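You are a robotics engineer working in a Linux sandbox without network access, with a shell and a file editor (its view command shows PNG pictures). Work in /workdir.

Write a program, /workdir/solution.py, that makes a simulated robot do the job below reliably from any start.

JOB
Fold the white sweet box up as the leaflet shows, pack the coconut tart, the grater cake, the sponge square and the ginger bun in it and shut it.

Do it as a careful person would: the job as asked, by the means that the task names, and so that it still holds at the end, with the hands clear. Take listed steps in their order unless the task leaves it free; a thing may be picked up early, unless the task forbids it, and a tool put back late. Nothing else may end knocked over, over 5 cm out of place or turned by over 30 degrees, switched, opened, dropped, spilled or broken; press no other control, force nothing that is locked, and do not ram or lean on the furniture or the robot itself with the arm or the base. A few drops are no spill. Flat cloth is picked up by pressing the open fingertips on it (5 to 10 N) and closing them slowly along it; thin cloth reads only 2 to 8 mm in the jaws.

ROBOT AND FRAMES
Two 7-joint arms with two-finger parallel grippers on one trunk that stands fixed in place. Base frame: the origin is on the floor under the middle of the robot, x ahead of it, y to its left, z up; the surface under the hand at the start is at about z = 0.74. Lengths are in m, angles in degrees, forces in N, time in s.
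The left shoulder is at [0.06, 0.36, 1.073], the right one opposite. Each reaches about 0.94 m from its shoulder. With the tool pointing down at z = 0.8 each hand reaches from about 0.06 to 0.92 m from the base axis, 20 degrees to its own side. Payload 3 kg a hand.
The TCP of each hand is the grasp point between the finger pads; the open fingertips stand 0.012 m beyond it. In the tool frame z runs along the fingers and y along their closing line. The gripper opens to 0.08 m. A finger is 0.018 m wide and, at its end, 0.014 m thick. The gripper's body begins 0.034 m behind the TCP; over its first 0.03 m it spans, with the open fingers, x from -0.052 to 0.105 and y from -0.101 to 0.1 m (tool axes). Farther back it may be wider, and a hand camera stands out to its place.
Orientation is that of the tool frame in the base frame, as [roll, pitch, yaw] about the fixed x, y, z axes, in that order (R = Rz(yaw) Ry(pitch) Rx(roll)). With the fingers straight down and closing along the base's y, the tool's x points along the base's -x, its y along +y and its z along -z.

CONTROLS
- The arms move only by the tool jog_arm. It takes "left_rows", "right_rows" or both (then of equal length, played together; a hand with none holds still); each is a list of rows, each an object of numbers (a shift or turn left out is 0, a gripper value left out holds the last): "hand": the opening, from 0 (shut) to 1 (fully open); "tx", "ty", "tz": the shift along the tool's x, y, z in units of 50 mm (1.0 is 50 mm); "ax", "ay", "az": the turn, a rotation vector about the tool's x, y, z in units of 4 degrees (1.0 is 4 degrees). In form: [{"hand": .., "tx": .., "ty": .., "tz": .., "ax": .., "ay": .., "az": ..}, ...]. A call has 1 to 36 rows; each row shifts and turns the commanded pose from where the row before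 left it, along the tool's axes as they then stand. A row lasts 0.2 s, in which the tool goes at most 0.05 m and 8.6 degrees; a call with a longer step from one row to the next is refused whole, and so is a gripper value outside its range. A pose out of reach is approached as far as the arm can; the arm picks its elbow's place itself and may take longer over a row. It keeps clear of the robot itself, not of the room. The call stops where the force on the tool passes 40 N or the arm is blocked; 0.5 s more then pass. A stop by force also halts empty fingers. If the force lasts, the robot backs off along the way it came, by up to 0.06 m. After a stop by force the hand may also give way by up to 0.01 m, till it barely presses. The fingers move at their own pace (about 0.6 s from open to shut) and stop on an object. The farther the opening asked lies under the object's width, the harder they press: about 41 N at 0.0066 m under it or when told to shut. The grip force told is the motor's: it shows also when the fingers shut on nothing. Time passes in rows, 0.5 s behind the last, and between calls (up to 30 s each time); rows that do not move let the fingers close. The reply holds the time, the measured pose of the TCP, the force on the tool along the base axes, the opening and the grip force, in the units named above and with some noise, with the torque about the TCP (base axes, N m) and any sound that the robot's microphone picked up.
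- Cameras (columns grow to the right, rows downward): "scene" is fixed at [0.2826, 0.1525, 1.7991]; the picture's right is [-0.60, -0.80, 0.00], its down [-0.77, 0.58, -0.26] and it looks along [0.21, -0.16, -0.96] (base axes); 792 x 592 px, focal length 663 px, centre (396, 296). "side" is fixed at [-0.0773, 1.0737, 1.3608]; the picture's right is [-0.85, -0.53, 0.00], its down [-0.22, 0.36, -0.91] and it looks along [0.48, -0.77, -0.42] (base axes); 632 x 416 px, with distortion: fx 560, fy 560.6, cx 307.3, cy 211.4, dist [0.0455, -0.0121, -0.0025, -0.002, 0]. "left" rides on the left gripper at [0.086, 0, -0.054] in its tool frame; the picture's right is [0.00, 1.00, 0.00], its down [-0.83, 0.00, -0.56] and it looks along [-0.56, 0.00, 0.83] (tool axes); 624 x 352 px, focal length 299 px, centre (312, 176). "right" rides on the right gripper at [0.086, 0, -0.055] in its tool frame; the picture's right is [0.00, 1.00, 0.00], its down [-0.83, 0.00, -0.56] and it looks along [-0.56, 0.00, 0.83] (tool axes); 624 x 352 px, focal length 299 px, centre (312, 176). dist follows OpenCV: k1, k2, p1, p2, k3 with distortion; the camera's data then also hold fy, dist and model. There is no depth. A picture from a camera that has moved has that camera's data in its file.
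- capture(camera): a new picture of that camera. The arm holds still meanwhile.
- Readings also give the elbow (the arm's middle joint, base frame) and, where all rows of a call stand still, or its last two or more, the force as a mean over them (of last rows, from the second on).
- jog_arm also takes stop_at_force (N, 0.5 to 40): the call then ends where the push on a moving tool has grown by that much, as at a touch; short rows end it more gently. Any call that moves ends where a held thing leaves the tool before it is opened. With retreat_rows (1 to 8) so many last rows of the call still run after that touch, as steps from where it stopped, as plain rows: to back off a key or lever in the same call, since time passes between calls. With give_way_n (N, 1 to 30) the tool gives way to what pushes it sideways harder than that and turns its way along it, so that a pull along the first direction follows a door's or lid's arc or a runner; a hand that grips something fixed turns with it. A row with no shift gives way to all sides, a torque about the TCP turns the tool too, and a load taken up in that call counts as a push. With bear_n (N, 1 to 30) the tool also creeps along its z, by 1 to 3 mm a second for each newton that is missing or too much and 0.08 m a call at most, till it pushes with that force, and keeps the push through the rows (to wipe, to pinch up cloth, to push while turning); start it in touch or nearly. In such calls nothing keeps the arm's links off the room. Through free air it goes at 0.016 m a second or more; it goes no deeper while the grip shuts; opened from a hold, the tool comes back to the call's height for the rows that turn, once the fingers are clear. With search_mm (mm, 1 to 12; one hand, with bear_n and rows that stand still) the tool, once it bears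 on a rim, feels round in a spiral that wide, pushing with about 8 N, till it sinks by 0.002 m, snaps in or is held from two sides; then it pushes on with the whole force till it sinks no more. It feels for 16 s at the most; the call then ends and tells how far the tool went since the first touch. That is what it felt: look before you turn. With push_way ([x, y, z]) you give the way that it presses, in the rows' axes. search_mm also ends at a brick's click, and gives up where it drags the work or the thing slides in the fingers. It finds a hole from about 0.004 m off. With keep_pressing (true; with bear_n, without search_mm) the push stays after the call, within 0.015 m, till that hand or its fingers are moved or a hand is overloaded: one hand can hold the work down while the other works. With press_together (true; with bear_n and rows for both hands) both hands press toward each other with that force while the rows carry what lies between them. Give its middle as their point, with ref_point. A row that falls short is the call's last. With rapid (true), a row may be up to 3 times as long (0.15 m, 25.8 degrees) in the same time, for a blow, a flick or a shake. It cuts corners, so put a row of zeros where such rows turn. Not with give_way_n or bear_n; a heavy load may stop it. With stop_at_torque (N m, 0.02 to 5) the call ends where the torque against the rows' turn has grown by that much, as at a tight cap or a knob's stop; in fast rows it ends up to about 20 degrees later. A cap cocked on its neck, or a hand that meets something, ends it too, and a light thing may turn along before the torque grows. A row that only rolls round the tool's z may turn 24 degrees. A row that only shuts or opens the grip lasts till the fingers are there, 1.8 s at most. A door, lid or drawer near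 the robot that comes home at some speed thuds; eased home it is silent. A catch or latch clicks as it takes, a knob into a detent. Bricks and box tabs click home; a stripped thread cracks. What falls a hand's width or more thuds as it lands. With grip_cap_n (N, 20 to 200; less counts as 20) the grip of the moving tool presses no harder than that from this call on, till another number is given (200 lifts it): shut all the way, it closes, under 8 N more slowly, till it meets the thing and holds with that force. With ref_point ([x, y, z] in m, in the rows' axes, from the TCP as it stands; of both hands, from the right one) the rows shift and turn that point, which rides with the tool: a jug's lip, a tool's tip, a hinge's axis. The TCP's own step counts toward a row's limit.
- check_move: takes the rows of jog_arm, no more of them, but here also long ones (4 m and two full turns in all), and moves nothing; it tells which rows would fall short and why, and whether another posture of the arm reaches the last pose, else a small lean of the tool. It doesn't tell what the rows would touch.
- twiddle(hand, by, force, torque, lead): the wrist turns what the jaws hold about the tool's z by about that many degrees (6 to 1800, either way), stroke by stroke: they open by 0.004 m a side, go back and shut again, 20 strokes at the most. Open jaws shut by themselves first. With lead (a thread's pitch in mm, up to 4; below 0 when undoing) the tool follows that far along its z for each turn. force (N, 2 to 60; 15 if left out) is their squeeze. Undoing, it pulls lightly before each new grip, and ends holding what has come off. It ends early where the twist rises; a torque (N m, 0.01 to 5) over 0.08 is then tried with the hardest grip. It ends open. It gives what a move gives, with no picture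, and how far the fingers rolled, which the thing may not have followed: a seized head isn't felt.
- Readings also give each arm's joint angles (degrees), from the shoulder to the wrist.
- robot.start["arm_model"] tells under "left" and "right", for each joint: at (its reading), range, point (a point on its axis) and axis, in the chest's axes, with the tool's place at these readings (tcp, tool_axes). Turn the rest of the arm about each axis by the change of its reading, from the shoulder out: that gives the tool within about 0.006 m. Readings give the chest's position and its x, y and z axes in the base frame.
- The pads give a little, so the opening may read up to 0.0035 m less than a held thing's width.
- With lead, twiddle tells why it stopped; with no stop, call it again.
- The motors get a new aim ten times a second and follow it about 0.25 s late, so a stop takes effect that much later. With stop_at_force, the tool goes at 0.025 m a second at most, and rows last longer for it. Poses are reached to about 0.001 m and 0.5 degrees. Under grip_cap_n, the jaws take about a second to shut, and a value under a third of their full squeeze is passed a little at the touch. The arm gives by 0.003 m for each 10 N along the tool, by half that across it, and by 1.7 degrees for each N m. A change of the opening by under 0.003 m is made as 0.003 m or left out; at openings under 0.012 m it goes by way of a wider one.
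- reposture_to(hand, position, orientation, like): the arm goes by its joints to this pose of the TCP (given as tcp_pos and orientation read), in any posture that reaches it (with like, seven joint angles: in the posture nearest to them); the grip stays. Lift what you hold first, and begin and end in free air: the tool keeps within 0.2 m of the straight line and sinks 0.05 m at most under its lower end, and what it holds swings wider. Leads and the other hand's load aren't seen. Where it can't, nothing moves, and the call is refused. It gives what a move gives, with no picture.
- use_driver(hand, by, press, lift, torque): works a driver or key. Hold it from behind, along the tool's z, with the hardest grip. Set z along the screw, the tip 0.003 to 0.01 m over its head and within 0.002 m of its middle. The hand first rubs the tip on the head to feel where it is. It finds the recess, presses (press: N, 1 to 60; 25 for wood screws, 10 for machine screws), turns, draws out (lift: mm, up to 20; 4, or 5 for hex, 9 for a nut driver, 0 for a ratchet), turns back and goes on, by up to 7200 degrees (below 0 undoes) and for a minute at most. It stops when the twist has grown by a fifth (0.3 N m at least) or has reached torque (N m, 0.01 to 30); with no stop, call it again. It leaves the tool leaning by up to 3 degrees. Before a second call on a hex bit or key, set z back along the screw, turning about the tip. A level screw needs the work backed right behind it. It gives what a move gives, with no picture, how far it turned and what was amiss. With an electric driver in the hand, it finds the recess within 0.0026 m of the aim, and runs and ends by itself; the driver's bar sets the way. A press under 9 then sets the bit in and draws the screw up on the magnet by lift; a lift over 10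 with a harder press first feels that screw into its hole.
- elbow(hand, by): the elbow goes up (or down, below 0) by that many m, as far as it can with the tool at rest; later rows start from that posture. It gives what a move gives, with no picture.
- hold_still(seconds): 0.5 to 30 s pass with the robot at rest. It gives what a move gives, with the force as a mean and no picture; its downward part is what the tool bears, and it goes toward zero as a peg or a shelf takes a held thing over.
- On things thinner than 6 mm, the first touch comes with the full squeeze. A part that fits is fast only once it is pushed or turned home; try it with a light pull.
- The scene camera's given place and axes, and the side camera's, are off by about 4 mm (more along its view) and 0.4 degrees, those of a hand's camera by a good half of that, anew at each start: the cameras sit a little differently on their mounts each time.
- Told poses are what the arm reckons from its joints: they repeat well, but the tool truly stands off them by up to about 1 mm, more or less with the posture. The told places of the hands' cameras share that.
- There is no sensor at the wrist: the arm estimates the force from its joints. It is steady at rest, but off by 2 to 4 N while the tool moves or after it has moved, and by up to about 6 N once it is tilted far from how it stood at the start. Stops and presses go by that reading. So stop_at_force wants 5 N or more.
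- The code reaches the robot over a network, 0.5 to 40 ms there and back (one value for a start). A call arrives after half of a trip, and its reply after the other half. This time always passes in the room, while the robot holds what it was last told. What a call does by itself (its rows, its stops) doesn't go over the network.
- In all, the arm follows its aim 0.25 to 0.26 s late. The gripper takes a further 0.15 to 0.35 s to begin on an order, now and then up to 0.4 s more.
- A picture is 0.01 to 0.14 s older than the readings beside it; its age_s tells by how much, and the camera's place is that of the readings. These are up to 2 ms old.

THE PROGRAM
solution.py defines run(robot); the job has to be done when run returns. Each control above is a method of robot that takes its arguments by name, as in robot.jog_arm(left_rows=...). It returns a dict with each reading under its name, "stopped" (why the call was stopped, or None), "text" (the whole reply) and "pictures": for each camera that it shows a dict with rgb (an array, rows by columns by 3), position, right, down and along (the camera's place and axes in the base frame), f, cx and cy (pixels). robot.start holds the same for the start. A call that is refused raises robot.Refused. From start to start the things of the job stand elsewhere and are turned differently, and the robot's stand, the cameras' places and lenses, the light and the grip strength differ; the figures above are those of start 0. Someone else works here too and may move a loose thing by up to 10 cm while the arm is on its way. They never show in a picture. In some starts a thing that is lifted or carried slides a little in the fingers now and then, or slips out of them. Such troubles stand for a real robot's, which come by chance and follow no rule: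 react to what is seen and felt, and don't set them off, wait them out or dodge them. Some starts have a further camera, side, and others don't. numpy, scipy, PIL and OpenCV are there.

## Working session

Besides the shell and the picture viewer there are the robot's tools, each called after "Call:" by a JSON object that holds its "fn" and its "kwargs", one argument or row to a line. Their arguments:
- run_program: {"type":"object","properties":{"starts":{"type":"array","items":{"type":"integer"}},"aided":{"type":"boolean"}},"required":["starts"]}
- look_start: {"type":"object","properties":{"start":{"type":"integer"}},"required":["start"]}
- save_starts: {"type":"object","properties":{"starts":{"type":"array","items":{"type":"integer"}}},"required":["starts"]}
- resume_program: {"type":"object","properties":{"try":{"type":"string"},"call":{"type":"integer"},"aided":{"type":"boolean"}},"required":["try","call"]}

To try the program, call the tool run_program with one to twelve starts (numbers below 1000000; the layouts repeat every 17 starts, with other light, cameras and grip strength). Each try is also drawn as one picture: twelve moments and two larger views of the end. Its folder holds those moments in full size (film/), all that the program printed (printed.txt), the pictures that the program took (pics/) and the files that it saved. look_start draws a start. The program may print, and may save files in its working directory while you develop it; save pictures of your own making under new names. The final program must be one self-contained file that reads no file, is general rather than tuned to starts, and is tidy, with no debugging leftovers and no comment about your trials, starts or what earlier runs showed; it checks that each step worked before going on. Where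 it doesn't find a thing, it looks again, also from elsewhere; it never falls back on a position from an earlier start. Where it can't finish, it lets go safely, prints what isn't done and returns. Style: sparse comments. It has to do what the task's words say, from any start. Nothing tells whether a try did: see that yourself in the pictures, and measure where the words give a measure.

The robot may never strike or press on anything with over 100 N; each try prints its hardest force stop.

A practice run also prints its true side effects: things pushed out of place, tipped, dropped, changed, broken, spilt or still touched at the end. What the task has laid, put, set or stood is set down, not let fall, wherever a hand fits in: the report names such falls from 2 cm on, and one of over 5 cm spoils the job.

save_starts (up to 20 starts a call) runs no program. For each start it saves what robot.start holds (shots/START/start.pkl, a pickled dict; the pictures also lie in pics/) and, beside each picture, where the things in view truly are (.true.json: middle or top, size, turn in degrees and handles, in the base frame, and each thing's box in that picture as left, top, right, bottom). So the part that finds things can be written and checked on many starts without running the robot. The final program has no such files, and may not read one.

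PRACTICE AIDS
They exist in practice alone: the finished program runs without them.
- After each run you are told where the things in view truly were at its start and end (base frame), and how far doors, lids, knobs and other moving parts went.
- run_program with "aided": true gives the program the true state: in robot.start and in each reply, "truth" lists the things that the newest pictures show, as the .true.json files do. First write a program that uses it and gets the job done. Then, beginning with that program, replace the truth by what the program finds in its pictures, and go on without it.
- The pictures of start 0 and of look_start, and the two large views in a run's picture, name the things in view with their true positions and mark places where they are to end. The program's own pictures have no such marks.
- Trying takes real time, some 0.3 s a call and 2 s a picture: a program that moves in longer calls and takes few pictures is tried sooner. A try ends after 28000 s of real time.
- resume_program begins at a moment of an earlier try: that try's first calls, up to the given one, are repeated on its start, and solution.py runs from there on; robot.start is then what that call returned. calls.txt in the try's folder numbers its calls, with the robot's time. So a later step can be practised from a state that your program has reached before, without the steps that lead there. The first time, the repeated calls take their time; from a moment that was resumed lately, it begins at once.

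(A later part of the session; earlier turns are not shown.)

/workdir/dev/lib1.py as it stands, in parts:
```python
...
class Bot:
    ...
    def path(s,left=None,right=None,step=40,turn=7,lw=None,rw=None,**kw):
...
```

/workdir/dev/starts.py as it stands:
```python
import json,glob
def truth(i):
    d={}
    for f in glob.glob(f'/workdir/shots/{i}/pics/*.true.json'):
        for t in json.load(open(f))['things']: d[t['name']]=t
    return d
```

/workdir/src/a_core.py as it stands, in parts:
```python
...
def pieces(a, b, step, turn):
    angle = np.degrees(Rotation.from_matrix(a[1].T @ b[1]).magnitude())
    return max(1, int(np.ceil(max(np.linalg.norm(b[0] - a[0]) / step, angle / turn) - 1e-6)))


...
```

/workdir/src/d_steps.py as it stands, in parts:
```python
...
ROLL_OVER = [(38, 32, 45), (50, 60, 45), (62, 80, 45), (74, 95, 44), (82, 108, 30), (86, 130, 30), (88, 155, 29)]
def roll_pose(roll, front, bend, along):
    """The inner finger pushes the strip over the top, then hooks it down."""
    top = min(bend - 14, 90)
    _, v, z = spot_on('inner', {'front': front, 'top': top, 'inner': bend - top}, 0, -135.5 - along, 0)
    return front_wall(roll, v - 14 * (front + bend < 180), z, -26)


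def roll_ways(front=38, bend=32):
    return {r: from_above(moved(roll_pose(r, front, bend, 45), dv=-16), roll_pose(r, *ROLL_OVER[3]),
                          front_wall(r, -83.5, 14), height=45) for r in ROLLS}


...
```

```bash
cd /workdir && sed -n 480,960p src/d_steps.py
```

```text
    def once(self, step, *args):
        if (step.__name__, *args) not in self.done:
            log(self.n, '==', step.__name__, *args, 't=%.0f' % self.last['t'])  #D
            step(*args)
            self.done.add((step.__name__, *args))

    def survey(self):
        self.park_both()
        views = [self.view('scene')]
        for hand, y in zip(HANDS, (250, -150)):
            self.start(self.choose({0: [self.local(gaze((560, y, self.table), 0, 500, 18))]}, [hand]))
        views += [self.view(hand) for hand in HANDS]
        self.find_top(views)
        self.find_leaflet(views)
        self.find_board(views)
        self.search_box(self.blind(views), (self.top[0] - 20, 800), (-100, 500), (-75, 75))
        self.note_box()
        close = views[:1]
        for hand, v in zip(HANDS, (140, -140)):
            for yaws in ((-80, -55, -30), (0, 25), (80, 55, 110)):
                with suppress(Trouble):
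                    plan = self.choose({(yaw, lean): [gaze((80, v, 0), yaw, d, lean) for d in (330, 150)]
                                        for yaw in yaws for lean in (0, 20, -12)}, [hand])
                    close.append(self.view(self.start(plan)))
                    self.go(hand, plan.poses[1])
                    close.append(self.view(hand))
                    self.go(hand, plan.poses[0])
        if self.fit(self.blind(close), calibrate=True) < 0.7:
            self.adjust(np.zeros(18))
            raise Trouble('the blank was not found')
        self.doubt = dict.fromkeys(CREASES, 0.7)
        self.note_box()
        for name in SWEETS:
            self.find_sweet(views, name)

    def lift_far_side(self):
        if self.room(self.spot, ['far flip', 'stroke']) < 8:
            self.nudge()
        self.hold_down('stroke', depth=9)
        hand, roll = self.begin(stroke_ways())
        for _ in range(4):
            held = self.stroke(hand, side(1, roll, 25), 48)
            self.expect('far side', 22 if held else 4)
            self.look(hand, self.holder, loose=['far side'])
            if self.angles['far side'] > 14:
                return self.let_go(self.holder)
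        raise Trouble('the far side slips off the pad')

    def fold_side(self, s):
        name = SIDES[s] + ' side'
        if self.angles[name] < 12:
            self.lift_far_side() if s > 0 else self.lift_near_side()
        hand, (roll, top) = self.begin(flip_ways(s))
        a, depth = self.flip(hand, side(s, roll), self.angles[name])
        self.expect(name, self.bend(hand, side(s, roll), a, top, depth))
        self.check(name, 52, 90, hand, 'scene')

    def lift_near_side(self):
        self.make_room(TRAY_SPOT, 'tilt', 'near flip', 'back', 'front', 'lid')
        self.hold_down('tilt', 0)
        a = self.angles['far side']
        hand, roll = self.begin(tilt_ways(a))
        crease = side(1, roll, 22)
        self.seize(hand, crease.pinch(a))
        self.swing(hand, crease, a, 90)
        self.go(hand, *[tilted(crease, t) for t in span(0, 48, 8)], step=10)
        self.wait(3)
        self.st('tilt', *HANDS)  #D
        self.go(hand, *[tilted(crease, t) for t in span(48, 24, 8)], step=15)
        holder = self.holder
        self.shift(holder, dz=30, step=6)
        self.shift(holder, -30, -60, 50)
        self.holder = None
        self.go(hand, tilted(crease, 12), tilted(crease, 2), step=15)
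        self.go(hand, tilted(crease, 0), step=3)
        self.swing(hand, crease, 90, a + 3)
        self.let_go(hand)
        self.expect('near side', 20)
        self.check('near side', 12, 45, *CAMERAS)
        self.make_room(TRAY_SPOT, 'near flip', 'back', 'front', 'lid')

    def fold_back_corners(self):
        self.make_room(TRAY_SPOT, 'back', 'front', 'lid')
        self.hold_down('back', depth=7)
        for s in SIDES:
            self.once(self.overfold_side, s)
        for s in SIDES:
            self.once(self.fold_ear, s, 1)
        self.let_go(self.holder)

    def overfold_side(self, s):
        name = SIDES[s] + ' side'
        ways = overfold_ways(s, min(self.angles[name] + 8, 80))
        hand, yaw = self.begin(ways)
        way = ways[yaw]
        self.grip(hand, 0)
        self.go(hand, way[1], step=25)
        self.go(hand, *way[2:], step=10)
        self.wait(4)
        self.st('over', hand)  #D
        back = overfold_path(s, yaw, 78)[-2:1:-1]
        self.go(hand, *back, moved(back[-1], 8 * s), step=15)
        self.shift(hand, dz=60)
        self.expect(name, 84)
        ears = [f'{SIDES[s]} {end} ear' for end in ENDS.values()]
        for ear in ears:
            self.expect(ear, -8, 5)
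        self.check(name, 76, 100, hand, self.holder)

    def fold_ear(self, s, e):
        name, top = f'{SIDES[s]} {ENDS[e]} ear', EAR_TOP[e]
        a, upright = self.angles[name], self.angles[SIDES[s] + ' side']
        hand, roll = self.begin(ear_ways(s, e, a, upright))

        def turn(a, b):
            self.go(hand, *[ear_pose(s, e, roll, c, upright) for c in span(a, b, 8)], turn=8.3)

        self.seize(hand, ear_pose(s, e, roll, a, upright), opening=36)
        turn(a - 5, top)
        self.wait(3)
        self.st('ear', hand)  #D
        self.feel(hand)
        turn(top, 0.59 * top)
        self.let_go(hand, 60)
        self.expect(name, 0.59 * top - 3)
        self.check(name, 0.59 * top - 18, 0.59 * top + 15, hand, self.holder)

    def fold_front(self):
        self.make_room(TRAY_SPOT, 'front', 'lid')
        self.hold_down('front', depth=7)
        for s in SIDES:
            self.once(self.fold_ear, s, -1)
        self.once(self.raise_front)
        self.roll_front()

    def raise_front(self):
        hand, roll = self.begin(front_ways())
        crease = front_end(roll)
        for _ in range(4):
            if self.angles['top'] + self.angles['inner'] > 16:
                break
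            held = self.stroke(hand, crease, 60)
            self.expect('top', 21 if held else 4)
            self.expect('inner', 3 if held else 0, 1)
            self.look(hand, self.holder, loose=['top'])
        else:
            raise Trouble('the front strip slips off the pad')
        self.flip(hand, crease, self.angles['top'] + self.angles['inner'])
        self.go(hand, *[end_pose(roll, 78 * t, 68 - 36 * t) for t in span(0, 1, 0.085)], step=8, turn=5)
        self.wait(3)
        self.st('front up', hand)  #D
        self.feel(hand)
        self.go(hand, *[end_pose(roll, front, 32) for front in span(78, 46, 8)], step=10)
        self.let_go(hand, 50)
        for name, a in (('front', 38), ('top', 26), ('inner', 6)):
            self.expect(name, a)
        self.check('front', 25, 70, hand, self.holder, loose=['top'])

    def roll_front(self):
        front, bend = self.angles['front'], self.angles['top'] + self.angles['inner']
        ways = roll_ways(front, bend)
        hand, roll = self.begin(ways)
        self.grip(hand, 52)
        self.go(hand, ways[roll][1], step=20)
        self.go(hand, *[roll_pose(roll, *stage) for stage in ROLL_OVER if sum(stage[:2]) > front + bend], step=6)
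        self.st('rolled', hand)  #D
        for v, width in ((-87, 40), (-82, 30), (-80, 22)):
            self.go(hand, front_wall(roll, v, 31), width=width, step=6)
            self.st('hooked', hand)  #D
        self.let_go(self.holder)
        self.go(hand, front_wall(roll, -81, 14), step=4)
        self.go(hand, front_wall(roll, -83.5, 14), width=0)
        self.wait(2)
        self.st('pinched', hand)  #D
        self.feel(hand, 9)
        self.let_go(hand, 90)
        for name, a in (('front', 90), ('top', 80), ('inner', 100), ('far side', 89), ('near side', 89),
                        ('far front ear', 90), ('near front ear', 90)):
            self.expect(name, a, 1)
        self.look(hand, 'scene')

    def click_tabs(self):
        hand, roll = self.begin(click_ways())
        self.grip(hand, 0)
        for u, z in ((0, 47), (40, 46), (-40, 46), (0, 45)):
            self.go(hand, moved(front_wall(roll, -83.5, 60), u))
            self.go(hand, moved(front_wall(roll, -83.5, z), u), step=2)
            self.wait(1)
            self.st('top', hand)  #D
            self.shift(hand, dz=14, step=6)
            if self.clicks >= 2:
                return self.shift(hand, dz=55)
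        raise Trouble('the tabs do not click')

    def fold_lid_parts(self):
        self.make_room(LID_SPOT, 'lid', 'bend')
        plan = self.pair('lid')[0]
        hand, self.grasp = self.arrive(plan), plan.poses[1]
        self.seize(hand, self.grasp, 9, 34)
        self.holder = hand
        self.once(self.fold_flap)
        for s in SIDES:
            self.once(self.fold_wing, s)
        self.raise_lid(100)
        self.let_go(hand)

    def tip(self, a, b):
        self.go(self.holder, *[tipped(self.grasp, t, t if max(a, b) > 15 else 1) for t in span(a - 0.1, b, 5)], turn=4)

    def fold_flap(self):
        """Stand the back wall up by the flap; lay it down again to bend the flap over."""
        back, lid, bend = (self.angles[name] for name in ('back', 'lid', 'flap'))
        tip = max(0, 30 - back - lid)
        hand, roll = self.begin(flap_ways(back, lid, bend))
        crease = flap(roll)
        self.tip(0, tip)
        back -= tip / 10
        self.seize(hand, flap_pose(roll, back, lid, bend, tip), opening=76, back=50)
        steps, start = span(0, 1, 0.05), V(back, lid, bend)
        self.move({self.holder: [tipped(self.grasp, tip * (1 - t), tip * (1 - t)) for t in steps],
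                   hand: [flap_pose(roll, *(start + (UPRIGHT - start) * t), tip * (1 - t)) for t in steps]}, step=20)
        self.wait(1)
        self.st('back up', *HANDS)  #D
        self.feel(hand)
        self.go(hand, *[flap_pose(roll, *(UPRIGHT * (1 - t) + V(0, 0, 70 * t))) for t in steps[:-1]], step=20)
        self.go(hand, crease.pinch(70, 15), step=6)
        self.swing(hand, crease, 70, 122, 15)
        self.st('122', *HANDS)  #D
        self.feel(hand)
        self.shift(hand, dz=-4, step=3)
        self.go(hand, crease.lay(124, -32, 3, 8, 25), width=8, step=3)
        self.go(hand, crease.lay(132, -31, 4, 8, 28), crease.lay(142, -26, 5, 8, 29), step=3)
        self.go(hand, crease.lay(150, -12, 5, 16, 29), *[crease.lay(a, 0, 4, 16, 29) for a in span(150, 170, 6)],
                width=16, step=4)
        self.wait(4)
        self.st('flat', hand)  #D
        self.go(hand, *[crease.lay(a, 0, 0, 16, 29) for a in span(170, 135, 12)], step=6)
        self.shift(hand, dz=100, step=15)
        for name, a in (('flap', 100), ('back', 4), ('lid', 0)):
            self.expect(name, a, 4)
        self.check('flap', 88, 125, hand, 'scene')

    def fold_wing(self, s):
        """With the tray tipped the wing is off the table; the jaws close on it as the tray comes down."""
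        name = SIDES[s] + ' wing'
        hand, roll = self.begin(wing_ways(s))
        crease = wing(s, roll)
        pinch = crease.pinch(70, 15)
        self.grip(hand, 50)
        self.tip(0, 12)
        self.go(hand, moved(pinch, 16 * s, 0, 70), moved(pinch, 16 * s), step=15)
        self.go(hand, moved(pinch, 8 * s), step=4)
        self.go(hand, moved(pinch, 4 * s), width=28, step=3)
        self.st('half', hand)  #D
        self.move({self.holder: [self.grasp], hand: [pinch]}, step=6, turn=4, widths={hand: 0})
        self.wait(0.5)
        self.st('down', *HANDS)  #D
        self.feel(hand)
        self.expect(name, self.bend(hand, crease, 70, 122, 15))
        self.check(name, 58, 100, hand, 'scene')

    def raise_lid(self, top):
        """Push the lid up from behind, let its creases take a set and ease it back."""
        total = self.angles['back'] + self.angles['lid']
        tip = 30 if total < 22 else 0
        start = total - 22 if tip else total - 12
        ways = raise_ways(start, tip, top)
        hand, _ = self.begin(ways)
        self.grip(hand, 0)
        if tip:
            self.tip(0, tip)
        self.go(hand, behind(start, tip), step=20)
        self.go(hand, *[behind(a, tip) for a in span(start, total + 8, 5)], step=15)
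        if tip:
            self.move({self.holder: [tipped(self.grasp, t, t) for t in span(tip, 0, 4)],
                       hand: [behind(total + 45 - t * 37 / tip, t) for t in span(tip, 0, 4)]}, step=15)
        self.go(hand, *[behind(a) for a in span(total + 8 + 37 * bool(tip), top, 6)], step=15)
        self.wait(4)
        self.st('raised', *HANDS)  #D
        rest = 0.75 * top - 38
        self.go(hand, *[behind(a) for a in span(top, rest - 10, 6)], step=15)
        self.shift(hand, dv=75, dz=30)
        self.expect('back', 0.75 * rest, 6)
        self.expect('lid', 0.25 * rest, 6)
        self.check('back', 15, 90, 'scene', hand, self.holder, loose=['lid'])

    def bend_lid(self):
        self.make_room(SHUT_SPOT, 'bend', 'shut')
        plan = self.pair('bend')[0]
        hand = self.arrive(plan)
        self.grip(hand, 40)
        self.go(hand, moved(plan.poses[1], dz=6))
        self.holder = hand
        self.go(hand, moved(plan.poses[1], dz=-4), step=3)
        self.st('rim', hand)  #D
        self.raise_lid(135)
        self.let_go(hand)
        self.make_room(SHUT_SPOT, 'shut')

    def pack_ways(self, name):
        """Ways to take a sweet from where it stands to its place in the box."""
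        point, turn = self.sweets[name]
        point, (u, v) = self.local((point, np.eye(3)))[0], SWEETS[name][2]
        ways = {}
        for lean in (0, 20):
            for grasp in turn - self.spot[2] + np.arange(0, 360, 90):
                for place in (45, 225) if u * v > 0 else (135, -45):
                    if v < 0 or sind(place) > 0:
                        g, d = foot(*point[:2], point[2] + 8 - lean / 7, tool(grasp, lean)), (V(u, v, 23), tool(place))
                        ways[round(grasp), lean, place] = [raised(g, 110), g, raised(g), raised(d), d]
        return ways

    def locate(self, name):
        """Find a sweet, from ever more places."""
        self.things.pop(name, None)
        views = self.views('scene', *HANDS)
        if self.find_sweet(views, name):
            return
        self.park_both()
        views = self.views('scene')
        for hand, y in (('right', -200), ('left', 200)):
            if self.find_sweet(views, name):
                return
            self.start(self.choose({0: [self.local(gaze((600, y, self.table), 0, 450, 18))]}, [hand]))
            views = self.views(hand)
        if not self.find_sweet(views, name):
            raise Trouble(f'the {name} was not found')

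    def pack(self, name):
        if name not in self.sweets:
            self.locate(name)
        near = ('board', *SWEETS)
        for _ in range(4):
            plan, was = self.choose(self.pack_ways(name), near=near), self.sweets.pop(name)
            hand = self.start(plan)
            self.grip(hand, 68)
            if not self.find_sweet(self.views(hand), name, was[0]):
                self.locate(name)
            log(self.n, 'sweet', self.sweet_error(name))  #D
            if self.in_box(self.sweets[name][0]):
                return self.packed.add(name)
            if np.linalg.norm(self.sweets[name][0] - was[0]) < 12:
                break
        else:
            raise Trouble(f'the {name} does not stay put')
        ways = self.pack_ways(name)
        above, grasp, lifted, over, place = min(ways.values(), key=lambda way: sum(
            np.abs(way[k][1] - plan.poses[k][1]).sum() for k in (1, 4)))
        self.go(hand, above, grasp, step=18)
        del self.sweets[name]
        home, self.laden = self.aim[hand], hand
        try:
            self.take(hand, name)
            self.go(hand, lifted, step=15)
            self.keep(hand, name)
            self.go(hand, over, step=30)
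            self.look(hand, 'scene')
            self.keep(hand, name)
            self.go(hand, over, moved(place, dz=8), step=18)
            self.go(hand, moved(place, dz=0.5), step=3)
            self.st('placed', hand)  #D
        except Trouble:
            if self.squeeze(hand) > 0.8:
                home = self.local(home)
                self.go(hand, raised(self.pose(hand)), raised(home), home, step=15)
            raise
        finally:
            self.laden = None
            self.grip(hand, self.width(hand) + 14)
            self.go(hand, raised(self.pose(hand), 110), step=20)
        if not (self.find_sweet(self.views(hand), name, self.world(place)[0]) and self.in_box(self.sweets[name][0])):
            raise Trouble(f'the {name} is not in the box')
        log(self.n, 'sweet', self.sweet_error(name))  #D
        self.packed.add(name)

    def squeeze(self, hand):
        """The grip's force, as a mean of some readings."""
        return np.mean([self.call('hold_still', seconds=0.5)[hand + '_grip_force'] for _ in range(3)])

    def take(self, hand, name):
        """Close the jaws bit by bit till they hold the sweet too lightly to dent it."""
        for width in SWEETS[name][1]:
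            self.grip(hand, width)
            self.wait(0.7)
            force = self.squeeze(hand)
            log(self.n, 'take', width, self.width(hand), force)  #D
            if force > 1.6 and width < 50:
                break
        self.keep(hand, name)

    def keep(self, hand, name):
        force = self.squeeze(hand)
        log(self.n, 'keep', self.width(hand), force)  #D
        if force < 0.8:
            raise Trouble(f'the {name} is not between the jaws')

    def fold_lid_in(self):
        """Both hands press the wings in and take the lid down till the wings are inside the walls."""
        self.make_room(SHUT_SPOT, 'shut')
        self.park_both()
        self.peek(HANDS, (0, 130, 70), (20, -20, 50), 380)
        self.look(*CAMERAS, loose=['back', 'lid'])
        back, lid = self.angles['back'], self.angles['lid']
        plans = self.choose_pair('right', cheek_ways(-1, back, lid), cheek_ways(1, back, lid), together=True)
        self.start(plans[0])
        self.start(plans[1], True)
        if self.look(*CAMERAS) > 20:
            raise Trouble('the box has been moved')

        def both(stages, **options):
            self.move({plan.hand: [cheek(s, *stage, plan.key) for stage in stages] for s, plan in zip((-1, 1), plans)}, **options)

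        back, lid = self.angles['back'], self.angles['lid']
        both([(back, lid, 115)], widths=dict.fromkeys(HANDS, 0), step=15)
        both([(back, lid, 96)], step=10)
        both([(back, lid, 77.5)], step=3)
        self.st('squeezed', *HANDS)  #D
        for stage in LID_PATH:
            if sum(stage) > back + lid + 8:
                both([(*stage, 77.5)], step=8)
                self.st('path', *HANDS)  #D
        both([(*LID_PATH[-1], 100)], step=8)
        self.move({hand: [moved(self.pose(hand), dz=70)] for hand in HANDS})
        for name, a in (('back', 90), ('lid', 67), ('far wing', 90), ('near wing', 90)):
            self.expect(name, a)
        self.check('lid', 52, 95, *CAMERAS, loose=['back'])

    def shut_lid(self):
        lid = min(self.angles['lid'], 85)
        hand, yaw = self.begin(press_ways(lid))
        self.grip(hand, 0)
        self.go(hand, moved(lid_press(lid, yaw), dz=12), step=20)
        self.go(hand, *[lid_press(a, yaw) for a in span(lid - 4, 91.5, 4)], step=3)
        self.wait(4)
        self.st('pressed', hand)  #D
        self.shift(hand, dz=80)
        self.expect('lid', 90)
        self.expect('flap', 92)
        self.check('lid', 87, 95, self.peek(HANDS, (0, -30, 40), (20, 40, 0, -20, 160), 240, (-25, -15)), 'scene')

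    def steps(self):
        return [(self.survey,), (self.fold_side, 1), (self.fold_side, -1), (self.fold_back_corners,), (self.fold_front,),
                (self.click_tabs,), (self.fold_lid_parts,), (self.bend_lid,), *[(self.pack, name) for name in SWEETS],
                (self.fold_lid_in,), (self.shut_lid,)]

    def recover(self):
        """Let go, and find out how things stand now."""
        self.withdraw()
        if self.top:
            views = self.views('scene')
            for hand, yaws in zip(HANDS, ((-40, -70), (50, 20))):
                with suppress(Trouble):
                    views += self.views(self.peek([hand], (0, 40, 20), yaws, 400))
            self.look(views=views, loose=self.worked)

    def attempt(self, step, *args):
        for tries in range(TRIES):
            try:
                if tries:
                    self.recover()
                self.once(step, *args)
                return True
            except Trouble as trouble:
                print(f'{step.__name__}: {trouble}')
                log(self.n, 'TROUBLE', trouble)  #D
                self.st('halt', *HANDS)  #D
        return False

    def work(self):
        steps = self.steps()
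        while steps and self.attempt(*steps[0]):
            steps.pop(0)
        with suppress(Trouble):
            self.withdraw()
        print('Not done: ' + ', '.join(' '.join([step.__name__, *map(str, args)]) for step, *args in steps) if steps else 'Done.')
```

```bash
cd /workdir && for k in 1 2 10; do echo "### $k"; grep -n "== fold_front" runs/092_start$k/log.txt | cut -d: -f1 | head -1 > /tmp/l; tail -n +$(cat /tmp/l) runs/092_start$k/log.txt | cut -c1-230; done; echo "### good"; sed -n '/== fold_front/,/== fold_lid/p' runs/088_start3/log.txt | cut -c1-230
```

```text
### 1
247 == fold_front t=389
247 make_room front 0.7s
247 plan l (0, 126, 90, 18, 180) room 43
251 look ls d1 sh0.97 [464. 236.   4.] err[ 0.6 -0.3 -0.4]  0.3s
254 hold l[  1. 130.  17.] e[0.7 0.2 6.8] w69.6/0 RB=88 RS?=83 RF=-6 LB=88 LS?=84 LF=-9 box[-0.6  0.4  1. ] 0 t0
254 == fold_ear 1 -1 t=400
254 plan r -90 room 69
257 look rl d1 sh0.87 [463. 236.   4.] err[ 0.1  0.2 -0.4]  0.2s
261 seize r[  89. -125.   40.] e[-0.  -0.2  0. ] w2.7/33 RB=88 RS=86 RF=-6 LB=88 LS?=84 LF?=-9 box[-0.1 -0.2  2. ] 0 t0
263 ear r[ 44. -70.  43.] e[-0.3 -0.2  0.1] w2.7/33 RB=88 RS=85 RF=108 LB=88 LS?=84 LF?=-9 box[-0.1 -0.2  2. ] 0 t0
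269 look rl d1 sh0.89 [463. 236.   3.] err[ 0.4 -0.1 -0.6] RF=61(60)~2.5 0.4s
269 == fold_ear -1 -1 t=418
269 plan r 90 room 69
272 look rl d1 sh0.92 [463. 235.   3.] err[ 0.2 -0.8 -0.5]  0.2s
276 seize r[ -92. -125.   40.] e[0.1 0.2 0.6] w2.7/33 RB=88 RS?=84 RF?=60 LB=88 LS=85 LF=-11 box[-0.1  0.8  2. ] 1 t0
278 ear r[-44. -70.  43.] e[-0.4  0.3  0.5] w2.7/33 RB=88 RS?=84 RF=60 LB=88 LS=86 LF=108 box[-0.1  0.8  1. ] 1 t0
284 look rl d1 sh0.91 [462. 235.   3.] err[-0.6 -0.9 -0.6] LF=61(60)~2.3 0.4s
284 == raise_front t=437
284 plan r 0 room 48
287 look rl d1 sh0.88 [463. 235.   3.] err[-0.  -1.  -0.5]  0.2s
290 squeeze r[   1. -158.   14.] e[ 0.6 -6.3  1.7] w61.2/6 RB=88 RS?=84 RF=60 LB=88 LS?=84 LF=60 box[0.1 1.  2. ] 1 t0
292 stroke r[   1. -131.   60.] e[ 0.9 -2.   2.3] w60.6/3 RB=88 RS?=84 RF=60 LB=88 LS?=84 WT=42 IW=20 LF=60 box[0.2 2.9 1. ] 1 t0
296 look rl d2 sh0.88 [464. 237.   3.] err[ 0.6 -0.6 -0.3] WT=22(19)~2.4 0.3s
300 shut r[   1. -176.   31.] e[0.6 1.5 4.9] w9.9/33 RB=88 RS?=84 RF=60 LB=88 LS?=84 WT=20 IW=15 LF=60 box[-0.5  0.7  2. ] 1 t0
302 flip r[   0. -157.   53.] e[ 0.1 -1.4  0.5] w2.4/33 RB=88 RS?=84 RF=60 FW=3 LB=88 LS?=84 WT=43 IW=22 LF=60 box[-0.5  0.7  1. ] 1 t0
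304 front up r[  0. -79. 101.] e[ 0.2 -0.5  0.5] w2.4/33 RB=88 RS?=84 RF=84 FW=77 LB=88 LS?=84 WT=25 IW=9 LF=84 box[-0.5  0.7  2. ] 1 t1
310 look rl d5 sh0.92 [459. 237.   2.] err[-3.7  0.1 -1.4] FW=32(40)~2.4 WT=37(22)~4.3 LF=60(64) 0.4s
310 plan r 0 room 58
313 look rl d2 sh0.94 [461. 237.   3.] err[-2.   0.2 -1.1] WT=27(22) IW=3(9) LF=59(64) 0.2s
316 jog_arm TEXT [] STOP stopped in row 27 (right hand): the force on the tool passed its limit at 40 N (the readings are from after the stop); the commanded pose is now the measured one
316 TROUBLE stopped in row 27 (right hand): the force on the tool passed its limit at 40 N (the readings are from after the stop); the commanded pose is now the measured one
316 halt l[  3. 130.  17.] e[2.7 2.3 6.9] w69.6/0 r[  1. -85.  70.] e[0. 0. 0.] w52.2/0 RB=88 RS?=84 RF=108 FW=93 LB=88 LS=81 WT=51 IW=28 LF=109 box[3.1 2.7 1. ] 1 t0
END t=484 pics 84
### 2
205 == fold_front t=278
205 make_room front 0.6s
205 plan l (0, 126, 90, 18, 180) room 38
206 repost left [-25.8   1.9  31.  143.5   8.9  34.4 -46.3] [-36.5   2.2  41.7 143.6   7.6  34.4 -45.3]
209 look ls d1 sh0.98 [563. 200.   3.] err[0.7 0.4 0.1]  0.3s
212 hold l[  1. 130.  17.] e[ 0.5 -0.2  6.7] w70.4/0 RS?=84 RF=-6 RB=88 LF=-8 LS?=83 LB=88 box[-0.7 -0.3  1. ] 0 t0
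212 == fold_ear 1 -1 t=288
212 plan r -90 room 57
215 look rl d1 sh0.88 [562. 200.   3.] err[ 0.5 -0.5  0.1]  0.2s
219 seize r[  88. -126.   40.] e[-0.2 -0.6  0.2] w2.5/32 RS=86 RF=-6 RB=88 LF?=-8 LS?=83 LB=88 box[-0.4  1.5  2. ] 0 t0
221 ear r[ 43. -69.  43.] e[-0.7  0.4  0.6] w2.5/32 RS=86 RF=107 RB=88 LF?=-8 LS?=83 LB=88 box[0.6 0.4 2. ] 0 t0
227 look rl d1 sh0.91 [563. 199.   3.] err[ 0.5 -0.5  0.2] RF=61(60)~2.7 0.3s
227 == fold_ear -1 -1 t=307
227 plan r 90 room 49
230 look rl d1 sh0.94 [563. 200.   3.] err[0.2 0.4 0.1]  0.2s
234 seize r[ -91. -125.   39.] e[-0.1 -0.2  0.2] w2.5/32 RS?=84 RF?=60 RB=88 LF=-8 LS=84 LB=88 box[-0.2  0.6  1. ] 0 t0
236 ear r[-45. -69.  44.] e[0.5 0.6 0.4] w2.5/32 RS?=84 RF=60 RB=88 LF=108 LS=84 LB=88 box[-0.2  0.6  1. ] 0 t0
242 look rl d0 sh0.91 [563. 200.   3.] err[-0.  -0.7  0.1] LF=61(60)~2.2 0.3s
242 == raise_front t=328
242 plan r 0 room 38
245 look rl d1 sh0.89 [563. 199.   3.] err[ 0.  -1.7  0.2]  0.2s
248 squeeze r[   2. -157.   14.] e[ 1.9 -5.   1.6] w61.2/5 RS?=84 RF=60 RB=88 LF=60 LS?=84 LB=88 box[0.1 2.7 1. ] -0 t0
250 stroke r[   0. -128.   57.] e[ 0.2  0.3 -0.6] w59.6/0 RS?=84 RF=60 RB=88 LF=60 WT=4 LS?=84 LB=88 box[0.2 3.7 2. ] -0 t0
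254 look rl d2 sh0.89 [563. 201.   3.] err[ 0.2 -1.7  0.1] WT=4(4)~2.3 0.4s
257 squeeze r[   1. -157.   14.] e[ 1.2 -5.4  1.6] w61.6/7 RS?=84 RF=60 RB=88 LF=60 WT=4 LS?=84 LB=88 box[-0.2  1.7  2. ] -0 t0
259 stroke r[   1. -130.   59.] e[ 1.3 -1.4  1.3] w60.1/2 RS?=84 RF=60 RB=88 LF=60 FW=4 WT=45 IW=15 LS?=84 LB=88 box[0.8 1.6 1. ] -0 t0
263 look rl d1 sh0.89 [564. 202.   3.] err[-0.5 -0.7  0.2] WT=23(22)~2.4 0.3s
267 shut r[  -1. -175.   32.] e[-0.7  2.   5.6] w9.5/32 RS?=84 RF=60 RB=88 LF=60 WT=24 IW=11 LS?=84 LB=88 box[0.5 0.6 2. ] -0 t0
269 flip r[  -0. -157.   53.] e[-0.1 -1.3  0.8] w2.2/32 RS?=84 RF=60 RB=88 LF=60 FW=3 WT=48 IW=16 LS?=84 LB=88 box[0.5 0.6 1. ] -0 t0
271 front up r[ -0. -79. 101.] e[-0.2 -0.8  0.3] w2.2/32 RS?=84 RF=84 RB=88 LF=84 FW=75 WT=31 IW=5 LS?=84 LB=88 box[0.5 0.6 2. ] -0 t0
277 look rl d2 sh0.91 [562. 203.   3.] err[-2.2 -0.4 -0.4] FW=35(39)~2.4 WT=31(26)~4.4 LB=80(88) 0.4s
277 plan r 0 room 58
280 look rl d1 sh0.94 [562. 202.   3.] err[-2.3 -0.8 -0.2] LB=80(88) 0.2s
283 jog_arm TEXT [] STOP stopped in row 27 (right hand): the force on the tool passed its limit at 40 N (the readings are from after the stop); the commanded pose is now the measured one
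283 TROUBLE stopped in row 27 (right hand): the force on the tool passed its limit at 40 N (the readings are from after the stop); the commanded pose is now the measured one
283 halt l[  3. 129.  17.] e[2.5 0.9 7. ] w70.0/0 r[  1. -88.  61.] e[0. 0. 0.] w52.2/0 RS?=84 RF=90 RB=88 LF=90 FW=89 WT=85 IW=15 LS=89 LB=88 box[2.3 0.7 1. ] 0 t0
END t=388 pics 80
### 10
218 == fold_front t=294
218 make_room front 0.9s
218 plan l (0, 126, 90, 18, 180) room 47
222 look ls d0 sh0.98 [565. 200.   3.] err[ 0.8 -0.4 -0.3]  0.3s
225 hold l[ -0. 130.  17.] e[-0.1 -0.1  6.8] w69.7/0 LS?=83 LB=89 LF=-7 RS?=84 RB=88 RF=-5 box[-0.8  0.4  1. ] 0 t0
225 == fold_ear 1 -1 t=304
225 plan r -90 room 64
228 look rl d1 sh0.86 [564. 199.   3.] err[ 0.4 -0.8 -0.4]  0.2s
232 seize r[  88. -126.   40.] e[-0.2 -0.7  0.8] w2.6/34 LS?=83 LB=89 LF?=-7 RS=87 RB=88 RF=-4 box[-0.4  0.9  2. ] 0 t0
234 ear r[ 43. -69.  43.] e[-0.9  1.   0.6] w2.6/34 LS?=83 LB=89 LF?=-7 RS=86 RB=88 RF=108 box[-0.4  0.9  2. ] 0 t0
240 look rl d1 sh0.90 [565. 199.   3.] err[ 0.1 -1.  -0.3] RF=65(60)~4.2 0.3s
240 == fold_ear -1 -1 t=323
240 plan r 90 room 50
243 look rl d1 sh0.92 [565. 198.   3.] err[-0.3 -1.5 -0.4]  0.2s
247 seize r[ -90. -126.   40.] e[ 0.1 -0.4  0.6] w2.6/34 LS=85 LB=88 LF=-8 RS?=84 RB=88 RF?=60 box[0.4 1.5 2. ] 0 t0
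249 ear r[-44. -69.  44.] e[-0.1  1.2  1.3] w2.6/34 LS=85 LB=88 LF=108 RS?=84 RB=88 RF=60 box[-0.6  1.6  2. ] 0 t0
255 look rl d1 sh0.91 [564. 198.   2.] err[-0.3 -2.  -0.5] RF=65(60) LF=61(60)~2.3 0.4s
255 == raise_front t=343
255 plan r 0 room 47
258 look rl d2 sh0.88 [565. 198.   3.] err[ 1.1 -1.9 -0.3] RF=65(60) 0.2s
261 squeeze r[   1. -157.   14.] e[ 1.4 -5.6  1.5] w60.8/5 LS?=84 LB=88 LF=60 RS?=84 RB=88 RF=60 box[-1.1  2.   2. ] 0 t0
263 stroke r[   0. -129.   58.] e[ 0.3 -0.4 -0.4] w59.5/0 LS?=84 LB=88 LF=60 RS?=84 WT=4 RB=88 RF=60 box[-1.  4.  1.] 0 t0
267 look rl d2 sh0.88 [565. 200.   2.] err[ 1.3 -2.1 -0.5] WT=4(4)~2.4 RF=65(60) 0.3s
270 squeeze r[   1. -157.   14.] e[ 0.8 -5.3  1.5] w61.1/5 LS?=84 LB=88 LF=60 RS?=84 WT=4 RB=88 RF=60 box[-1.2  2.2  2. ] 1 t0
272 stroke r[   1. -130.   58.] e[ 0.9 -1.2 -0. ] w60.1/2 LS?=84 LB=88 LF=60 FW=3 RS?=84 WT=46 RB=88 RF=60 IW=15 box[-0.2  2.1  1. ] 1 t0
276 look rl d1 sh0.88 [565. 201.   3.] err[ 0.5 -1.4 -0.4] WT=23(22)~2.4 RF=65(60) 0.3s
280 shut r[  -0. -176.   32.] e[-0.2  1.5  4.7] w9.6/34 LS?=84 LB=88 LF=60 RS?=84 WT=23 RB=88 RF=60 IW=10 box[-0.4  1.4  2. ] 0 t0
282 flip r[  -0. -157.   52.] e[-0.1 -1.  -0.5] w2.1/34 LS?=84 LB=88 LF=60 RS?=84 WT=50 RB=88 RF=60 IW=16 box[-0.4  1.4  1. ] 0 t0
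284 front up r[ -0. -79. 100.] e[-0.3 -0.7 -0.4] w2.1/34 LS?=84 LB=88 LF=83 FW=74 RS?=84 WT=32 RB=88 RF=83 IW=5 box[-0.4  1.4  2. ] 0 t0
290 look rl d6 sh0.89 [560. 201.   1.] err[-4.8 -1.1 -1.7] FW=29(38)~2.6 WT=41(26)~4.5 LF=59(63) 0.5s
290 plan r 0 room 59
293 look rl d2 sh0.92 [562. 201.   1.] err[-3.2 -1.4 -1.7] LF=58(63) 0.2s
296 jog_arm TEXT [] STOP stopped in row 27 (right hand): the force on the tool passed its limit at 42 N (the readings are from after the stop); the commanded pose is now the measured one
296 TROUBLE stopped in row 27 (right hand): the force on the tool passed its limit at 42 N (the readings are from after the stop); the commanded pose is now the measured one
296 halt l[  2. 131.  17.] e[2.4 2.1 7.1] w70.2/0 r[  1. -86.  68.] e[0. 0. 0.] w52.0/0 LS=84 LB=88 LF=107 FW=92 RS?=84 WT=64 RB=88 RF=107 IW=18 box[4.3 2.3 1. ] 2 t0
END t=403 pics 82
### good
220 == fold_front t=324
220 make_room front 0.4s
220 plan l (0, 126, 90, 18, 180) room 47
224 look ls d1 sh0.98 [528. 198.   5.] err[-0.4 -1.   0.1]  0.4s
227 hold l[  0. 130.  17.] e[0.4 0.4 6.7] w69.6/0 RS?=83 RB=88 RF=-6 LS?=84 LB=88 LF=-8 box[0.5 1.  1. ] 0 t0
227 == fold_ear 1 -1 t=332
227 plan r -90 room 70
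230 look rl d1 sh0.90 [528. 196.   5.] err[-0.2 -2.5  0. ]  0.3s
234 seize r[  89. -125.   40.] e[0.1 0.  0.4] w2.6/44 RS=86 RB=88 RF=-6 LS?=84 LB=88 LF?=-8 box[0.4 2.5 2. ] 0 t0
236 ear r[ 43. -68.  44.] e[-1.1  1.9  0.5] w2.6/43 RS=85 RB=88 RF=108 LS?=84 LB=88 LF?=-8 box[0.3 1.5 2. ] 0 t0
242 look rl d1 sh0.92 [528. 196.   5.] err[-0.7 -2.1 -0.1] RF=64(60)~2.5 0.5s
242 == fold_ear -1 -1 t=351
242 plan r 90 room 71
245 look rl d0 sh0.90 [528. 196.   5.] err[-0.8 -1.9 -0.3]  0.3s
249 seize r[ -92. -125.   40.] e[-0.1  0.2  0.3] w2.6/44 RS?=83 RB=88 RF?=60 LS=85 LB=88 LF=-10 box[0.9 1.9 2. ] 0 t0
251 ear r[-43. -67.  44.] e[1.  2.6 1.1] w2.6/44 RS?=83 RB=88 RF=60 LS=85 LB=88 LF=108 box[-0.1  1.9  2. ] -1 t0
257 look rl d1 sh0.91 [527. 196.   4.] err[-0.5 -2.1  0.1] RF=64(60) LF=62(60)~2.3 0.5s
257 == raise_front t=370
257 plan r 0 room 48
260 look rl d1 sh0.88 [528. 196.   5.] err[-0.1 -2.4  0.3] RF=64(60) 0.3s
263 squeeze r[   1. -156.   14.] e[ 1.  -4.4  1.3] w61.7/6 RS?=83 RB=88 RF=60 LS?=84 LB=88 LF=60 box[0.3 2.4 2. ] -1 t0
265 stroke r[   1. -130.   60.] e[ 1.2 -1.6  1.9] w61.1/3 RS?=83 RB=88 RF=60 WT=44 IW=16 LS?=84 LB=88 LF=60 box[0.5 4.4 1. ] 0 t0
269 look rl d2 sh0.89 [528. 198.   5.] err[ 0.1 -2.1 -0.1] WT=22(20)~2.4 RF=64(60) 0.6s
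273 shut r[  -0. -176.   32.] e[-0.2  1.7  6.3] w8.9/44 RS?=83 RB=88 RF=60 WT=22 IW=12 LS?=84 LB=88 LF=60 box[0.1 2.1 2. ] 0 t0
275 flip r[   0. -156.   53.] e[ 0.1 -0.7  0.6] w2.0/44 RS?=83 RB=88 RF=60 FW=2 WT=48 IW=18 LS?=84 LB=88 LF=60 box[0.1 2.1 1. ] 0 t0
277 front up r[  1. -79. 101.] e[ 0.6 -0.7  0.4] w2.0/45 RS?=83 RB=88 RF=83 FW=74 WT=31 IW=7 LS?=84 LB=88 LF=83 box[1.1 2.1 2. ] 0 t0
283 look rl d1 sh0.92 [528. 198.   5.] err[-0.2 -1.6 -0.2] FW=37(38)~2.1 WT=26(25)~4.0 0.7s
283 plan r 0 room 59
286 look rl d1 sh0.94 [528. 198.   5.] err[-0.1 -2.1 -0.3]  0.3s
289 rolled r[  0. -93.  48.] e[0.4 3.6 4.6] w52.5/2 RS?=83 RB=88 RF=90 FW=88 WT=98 IW=44 LS=90 LB=88 LF=90 box[0.2 1.1 1. ] 0 t0
290 hooked r[ -0. -85.  47.] e[-0.1  1.9  3.6] w40.6/1 RS?=83 RB=88 RF=90 FW=88 WT=97 IW=43 LS=90 LB=88 LF=90 box[0.2 1.1 1. ] -1 t0
291 hooked r[ -1. -80.  46.] e[-0.8  2.4  2.6] w30.0/2 RS?=83 RB=88 RF=90 FW=88 WT=96 IW=44 LS=90 LB=88 LF=90 box[0.2 1.1 1. ] -1 t0
292 hooked r[ -1. -78.  46.] e[-0.7  2.3  2.8] w22.4/2 RS?=83 RB=88 RF=90 FW=88 WT=97 IW=48 LS=90 LB=88 LF=90 box[0.2 1.1 1. ] -1 t0
297 pinched r[  1. -82.  29.] e[0.6 1.3 2.9] w8.9/44 RS=88 RB=87 RF=90 FW=90 WT=73 IW=108 LS?=90 LB=87 LF=90 box[0.2 1.1 2. ] 0 t0
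302 look rs d1 sh0.97 [529. 197.   5.] err[ 0.8 -2.1  0.2] WT=80(76) 0.4s
302 == click_tabs t=433
302 plan r 0 room 95
305 look rs d0 sh0.97 [529. 197.   5.] err[ 0.8 -2.1  0.2] WT=80(76) 0.4s
308 jog_arm TEXT ['heard: click, click'] STOP None
309 top r[  1. -82.  64.] e[0.6 1.1 5.5] w0.0/34 RS=89 RB=87 RF=90 FW=90 WT=81 IW=98 LS?=88 LB=87 LF=90 box[-0.6  2.2  1. ] 0 t0
311 == fold_lid_parts t=443
```

```bash
cd /workdir && cat src/off.py && ls runs/092_start2 | head -30 && ls runs/092_start2/film && cat > /tmp/p.py <<'E'
import sys; sys.path.insert(0,'/workdir/src')
from off import *
for f,b in ((35,37),(37,32)):
    way=[roll_ways(f,b)[0][1]]+[roll_pose(0,*s) for s in ROLL_OVER if sum(s[:2])>f+b]
    n=0
    print(way[0][0])
    for a,b_ in zip(way,way[1:]):
        k=pieces(a,b_,6,7); n+=k; print(n,b_[0], 'inner finger face v',b_[0][1]+26,'tip z',b_[0][2]-12)
E
python /tmp/p.py; tail -3 runs/092_start2/calls.txt | cut -c1-400; cat runs/092_start2/printed.txt | tail
```

```text
import sys,pickle,time,json,os; sys.path.insert(0,'/workdir/dev')
os.environ['OPENBLAS_NUM_THREADS']='1'
from starts import truth
for f in ('a_core','b_box','c_sight','d_steps'):
    if os.path.exists(f'/workdir/src/{f}.py'): exec(compile(open(f'/workdir/src/{f}.py').read(),f'/workdir/src/{f}.py','exec'))
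np.set_printoptions(suppress=True, precision=1, linewidth=200)
BOX=[(533,143,5),(382,224,-16),(517,191,50),(500,208,-7),(650,253,14),(615,233,-31),(603,341,6),(593,156,24),(594,172,26),(636,156,10),(635,219,5),(574,115,11),(570,195,19),(597,219,11),(564,172,41),(601,178,-2),(609,234,-19)]
log=lambda *a: None
def bot(i,cls=None):
    class R:
        start=pickle.load(open(f'/workdir/shots/{i}/start.pkl','rb'))
        Refused=KeyError
        def capture(camera): return R.start
    return (cls or Eyes)(R)
def draw(b,view,rgb,k=2,reach=3):
    im=rgb[...,::-1].copy(); im[~view.clear]//=2; im=cv2.resize(im,None,fx=k,fy=k,interpolation=cv2.INTER_CUBIC)
    T=b.rim(np.r_[b.spot,list(b.angles.values())][None]); pts=np.einsum('nij,nkj->nki',T[0,RIM_PANEL],RIM)
    for P in b.solids(b.angles):
        n=len(P)//2; cv2.polylines(im,[np.int32((view.project(P[n:])[0]+.5)*k*8)],True,(255,200,0),1,cv2.LINE_AA,3)
    i,p,nr,sc=view.outline(pts,b.solids(b.angles))
    if len(i):
      m=view.edges(p,nr,np.clip(reach*sc,2,22))
      for q,n,d,s in zip(p,nr,m,sc):
        col=(255,0,255) if np.isnan(d) else (0,255,0) if abs(d/s)<2.5*np.hypot(.7,.5/s) else (0,255,255)
        cv2.circle(im,tuple(map(int,(q+.5+n*np.nan_to_num(d))*k)),2,col,-1)
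    return im
import glob
def load_view(b,d,n):
    last,camera,pic=pickle.load(open(f'{d}/v{n}.pkl','rb')); pic=dict(pic); pic['rgb']=cv2.imdecode(pic['rgb'],1)
    class R:
        Refused=KeyError
        def capture(camera): return {**last,'text':'','pictures':{camera:pic}}
    b.robot=R; v=b.view(camera); v.rgb=pic['rgb']; v.n=n; return v
def nums(d,pre='v'): return sorted(int(os.path.basename(f)[len(pre):-4]) for f in glob.glob(f'{d}/{pre}[0-9]*.pkl'))
def restore(st):
    b=bot(0,Job)
    for k,v in st.items(): setattr(b,k,v)
    return b
def show(b,views,k=1,cols=2,reach=3,out='/tmp/m.png'):
    ims=[draw(b,v,v.rgb,k,reach) for v in views]; H=max(a.shape[0] for a in ims); W=max(a.shape[1] for a in ims)
    ims=[cv2.copyMakeBorder(a,0,H-a.shape[0],0,W-a.shape[1],0) for a in ims]
    while len(ims)%cols: ims.append(ims[0]*0)
    cv2.imwrite(out,np.vstack([np.hstack(ims[i:i+cols]) for i in range(0,len(ims),cols)]))
def at_state(d,n):
    st,aim,*last=pickle.load(open(f'{d}/state{n}.pkl','rb')); b=restore(st)
    if last: b.last=last[0]
    else: load_view(b,d,max(k for k in nums(d) if k<=n))
    b.aim=aim; return b
calls.txt
film
film.png
log.txt
look102.pkl
look108.pkl
look127.pkl
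look131.pkl
look145.pkl
look148.pkl
look154.pkl
look162.pkl
look165.pkl
look173.pkl
look176.pkl
look188.pkl
look191.pkl
look203.pkl
look209.pkl
look215.pkl
look227.pkl
look230.pkl
look242.pkl
look245.pkl
look254.pkl
look263.pkl
look277.pkl
look280.pkl
look41.pkl
look47.pkl
00_0s.png
01_18s.png
02_49s.png
03_71s.png
04_94s.png
05_116s.png
06_144s.png
07_173s.png
08_197s.png
09_248s.png
10_319s.png
11_387s.png
[   0.  -199.3   83.3]
10 [   0.  -145.4   94.2] inner finger face v -119.4401754365123 tip z 82.1643515106785
16 [   0.  -116.    86.7] inner finger face v -90.00121054688105 tip z 74.68531023983849
20 [  0.  -97.6  71.9] inner finger face v -71.55276423486663 tip z 59.860715270902006
23 [  0.  -89.5  60.2] inner finger face v -63.48201519580036 tip z 48.16782933960931
25 [  0.  -89.6  49.9] inner finger face v -63.63459716846572 tip z 37.9058567417392
27 [  0.  -96.4  42.9] inner finger face v -70.43543909601581 tip z 30.86738319742753
[   0.  -200.5   83.8]
3 [   0.  -183.2   84.8] inner finger face v -157.2160088684338 tip z 72.77661972194944
10 [   0.  -145.4   94.2] inner finger face v -119.4401754365123 tip z 82.1643515106785
16 [   0.  -116.    86.7] inner finger face v -90.00121054688105 tip z 74.68531023983849
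20 [  0.  -97.6  71.9] inner finger face v -71.55276423486663 tip z 59.860715270902006
23 [  0.  -89.5  60.2] inner finger face v -63.48201519580036 tip z 48.16782933960931
25 [  0.  -89.6  49.9] inner finger face v -63.63459716846572 tip z 37.9058567417392
27 [  0.  -96.4  42.9] inner finger face v -70.43543909601581 tip z 30.86738319742753
281 380.1 s jog_arm
282 381.2 s jog_arm
283 387.5 s jog_arm
fold_front: stopped in row 27 (right hand): the force on the tool passed its limit at 40 N (the readings are from after the stop); the commanded pose is now the measured one
Not done: fold_front, click_tabs, fold_lid_parts, bend_lid, pack coconut tart, pack grater cake, pack sponge square, pack ginger bun, fold_lid_in, shut_lid
```

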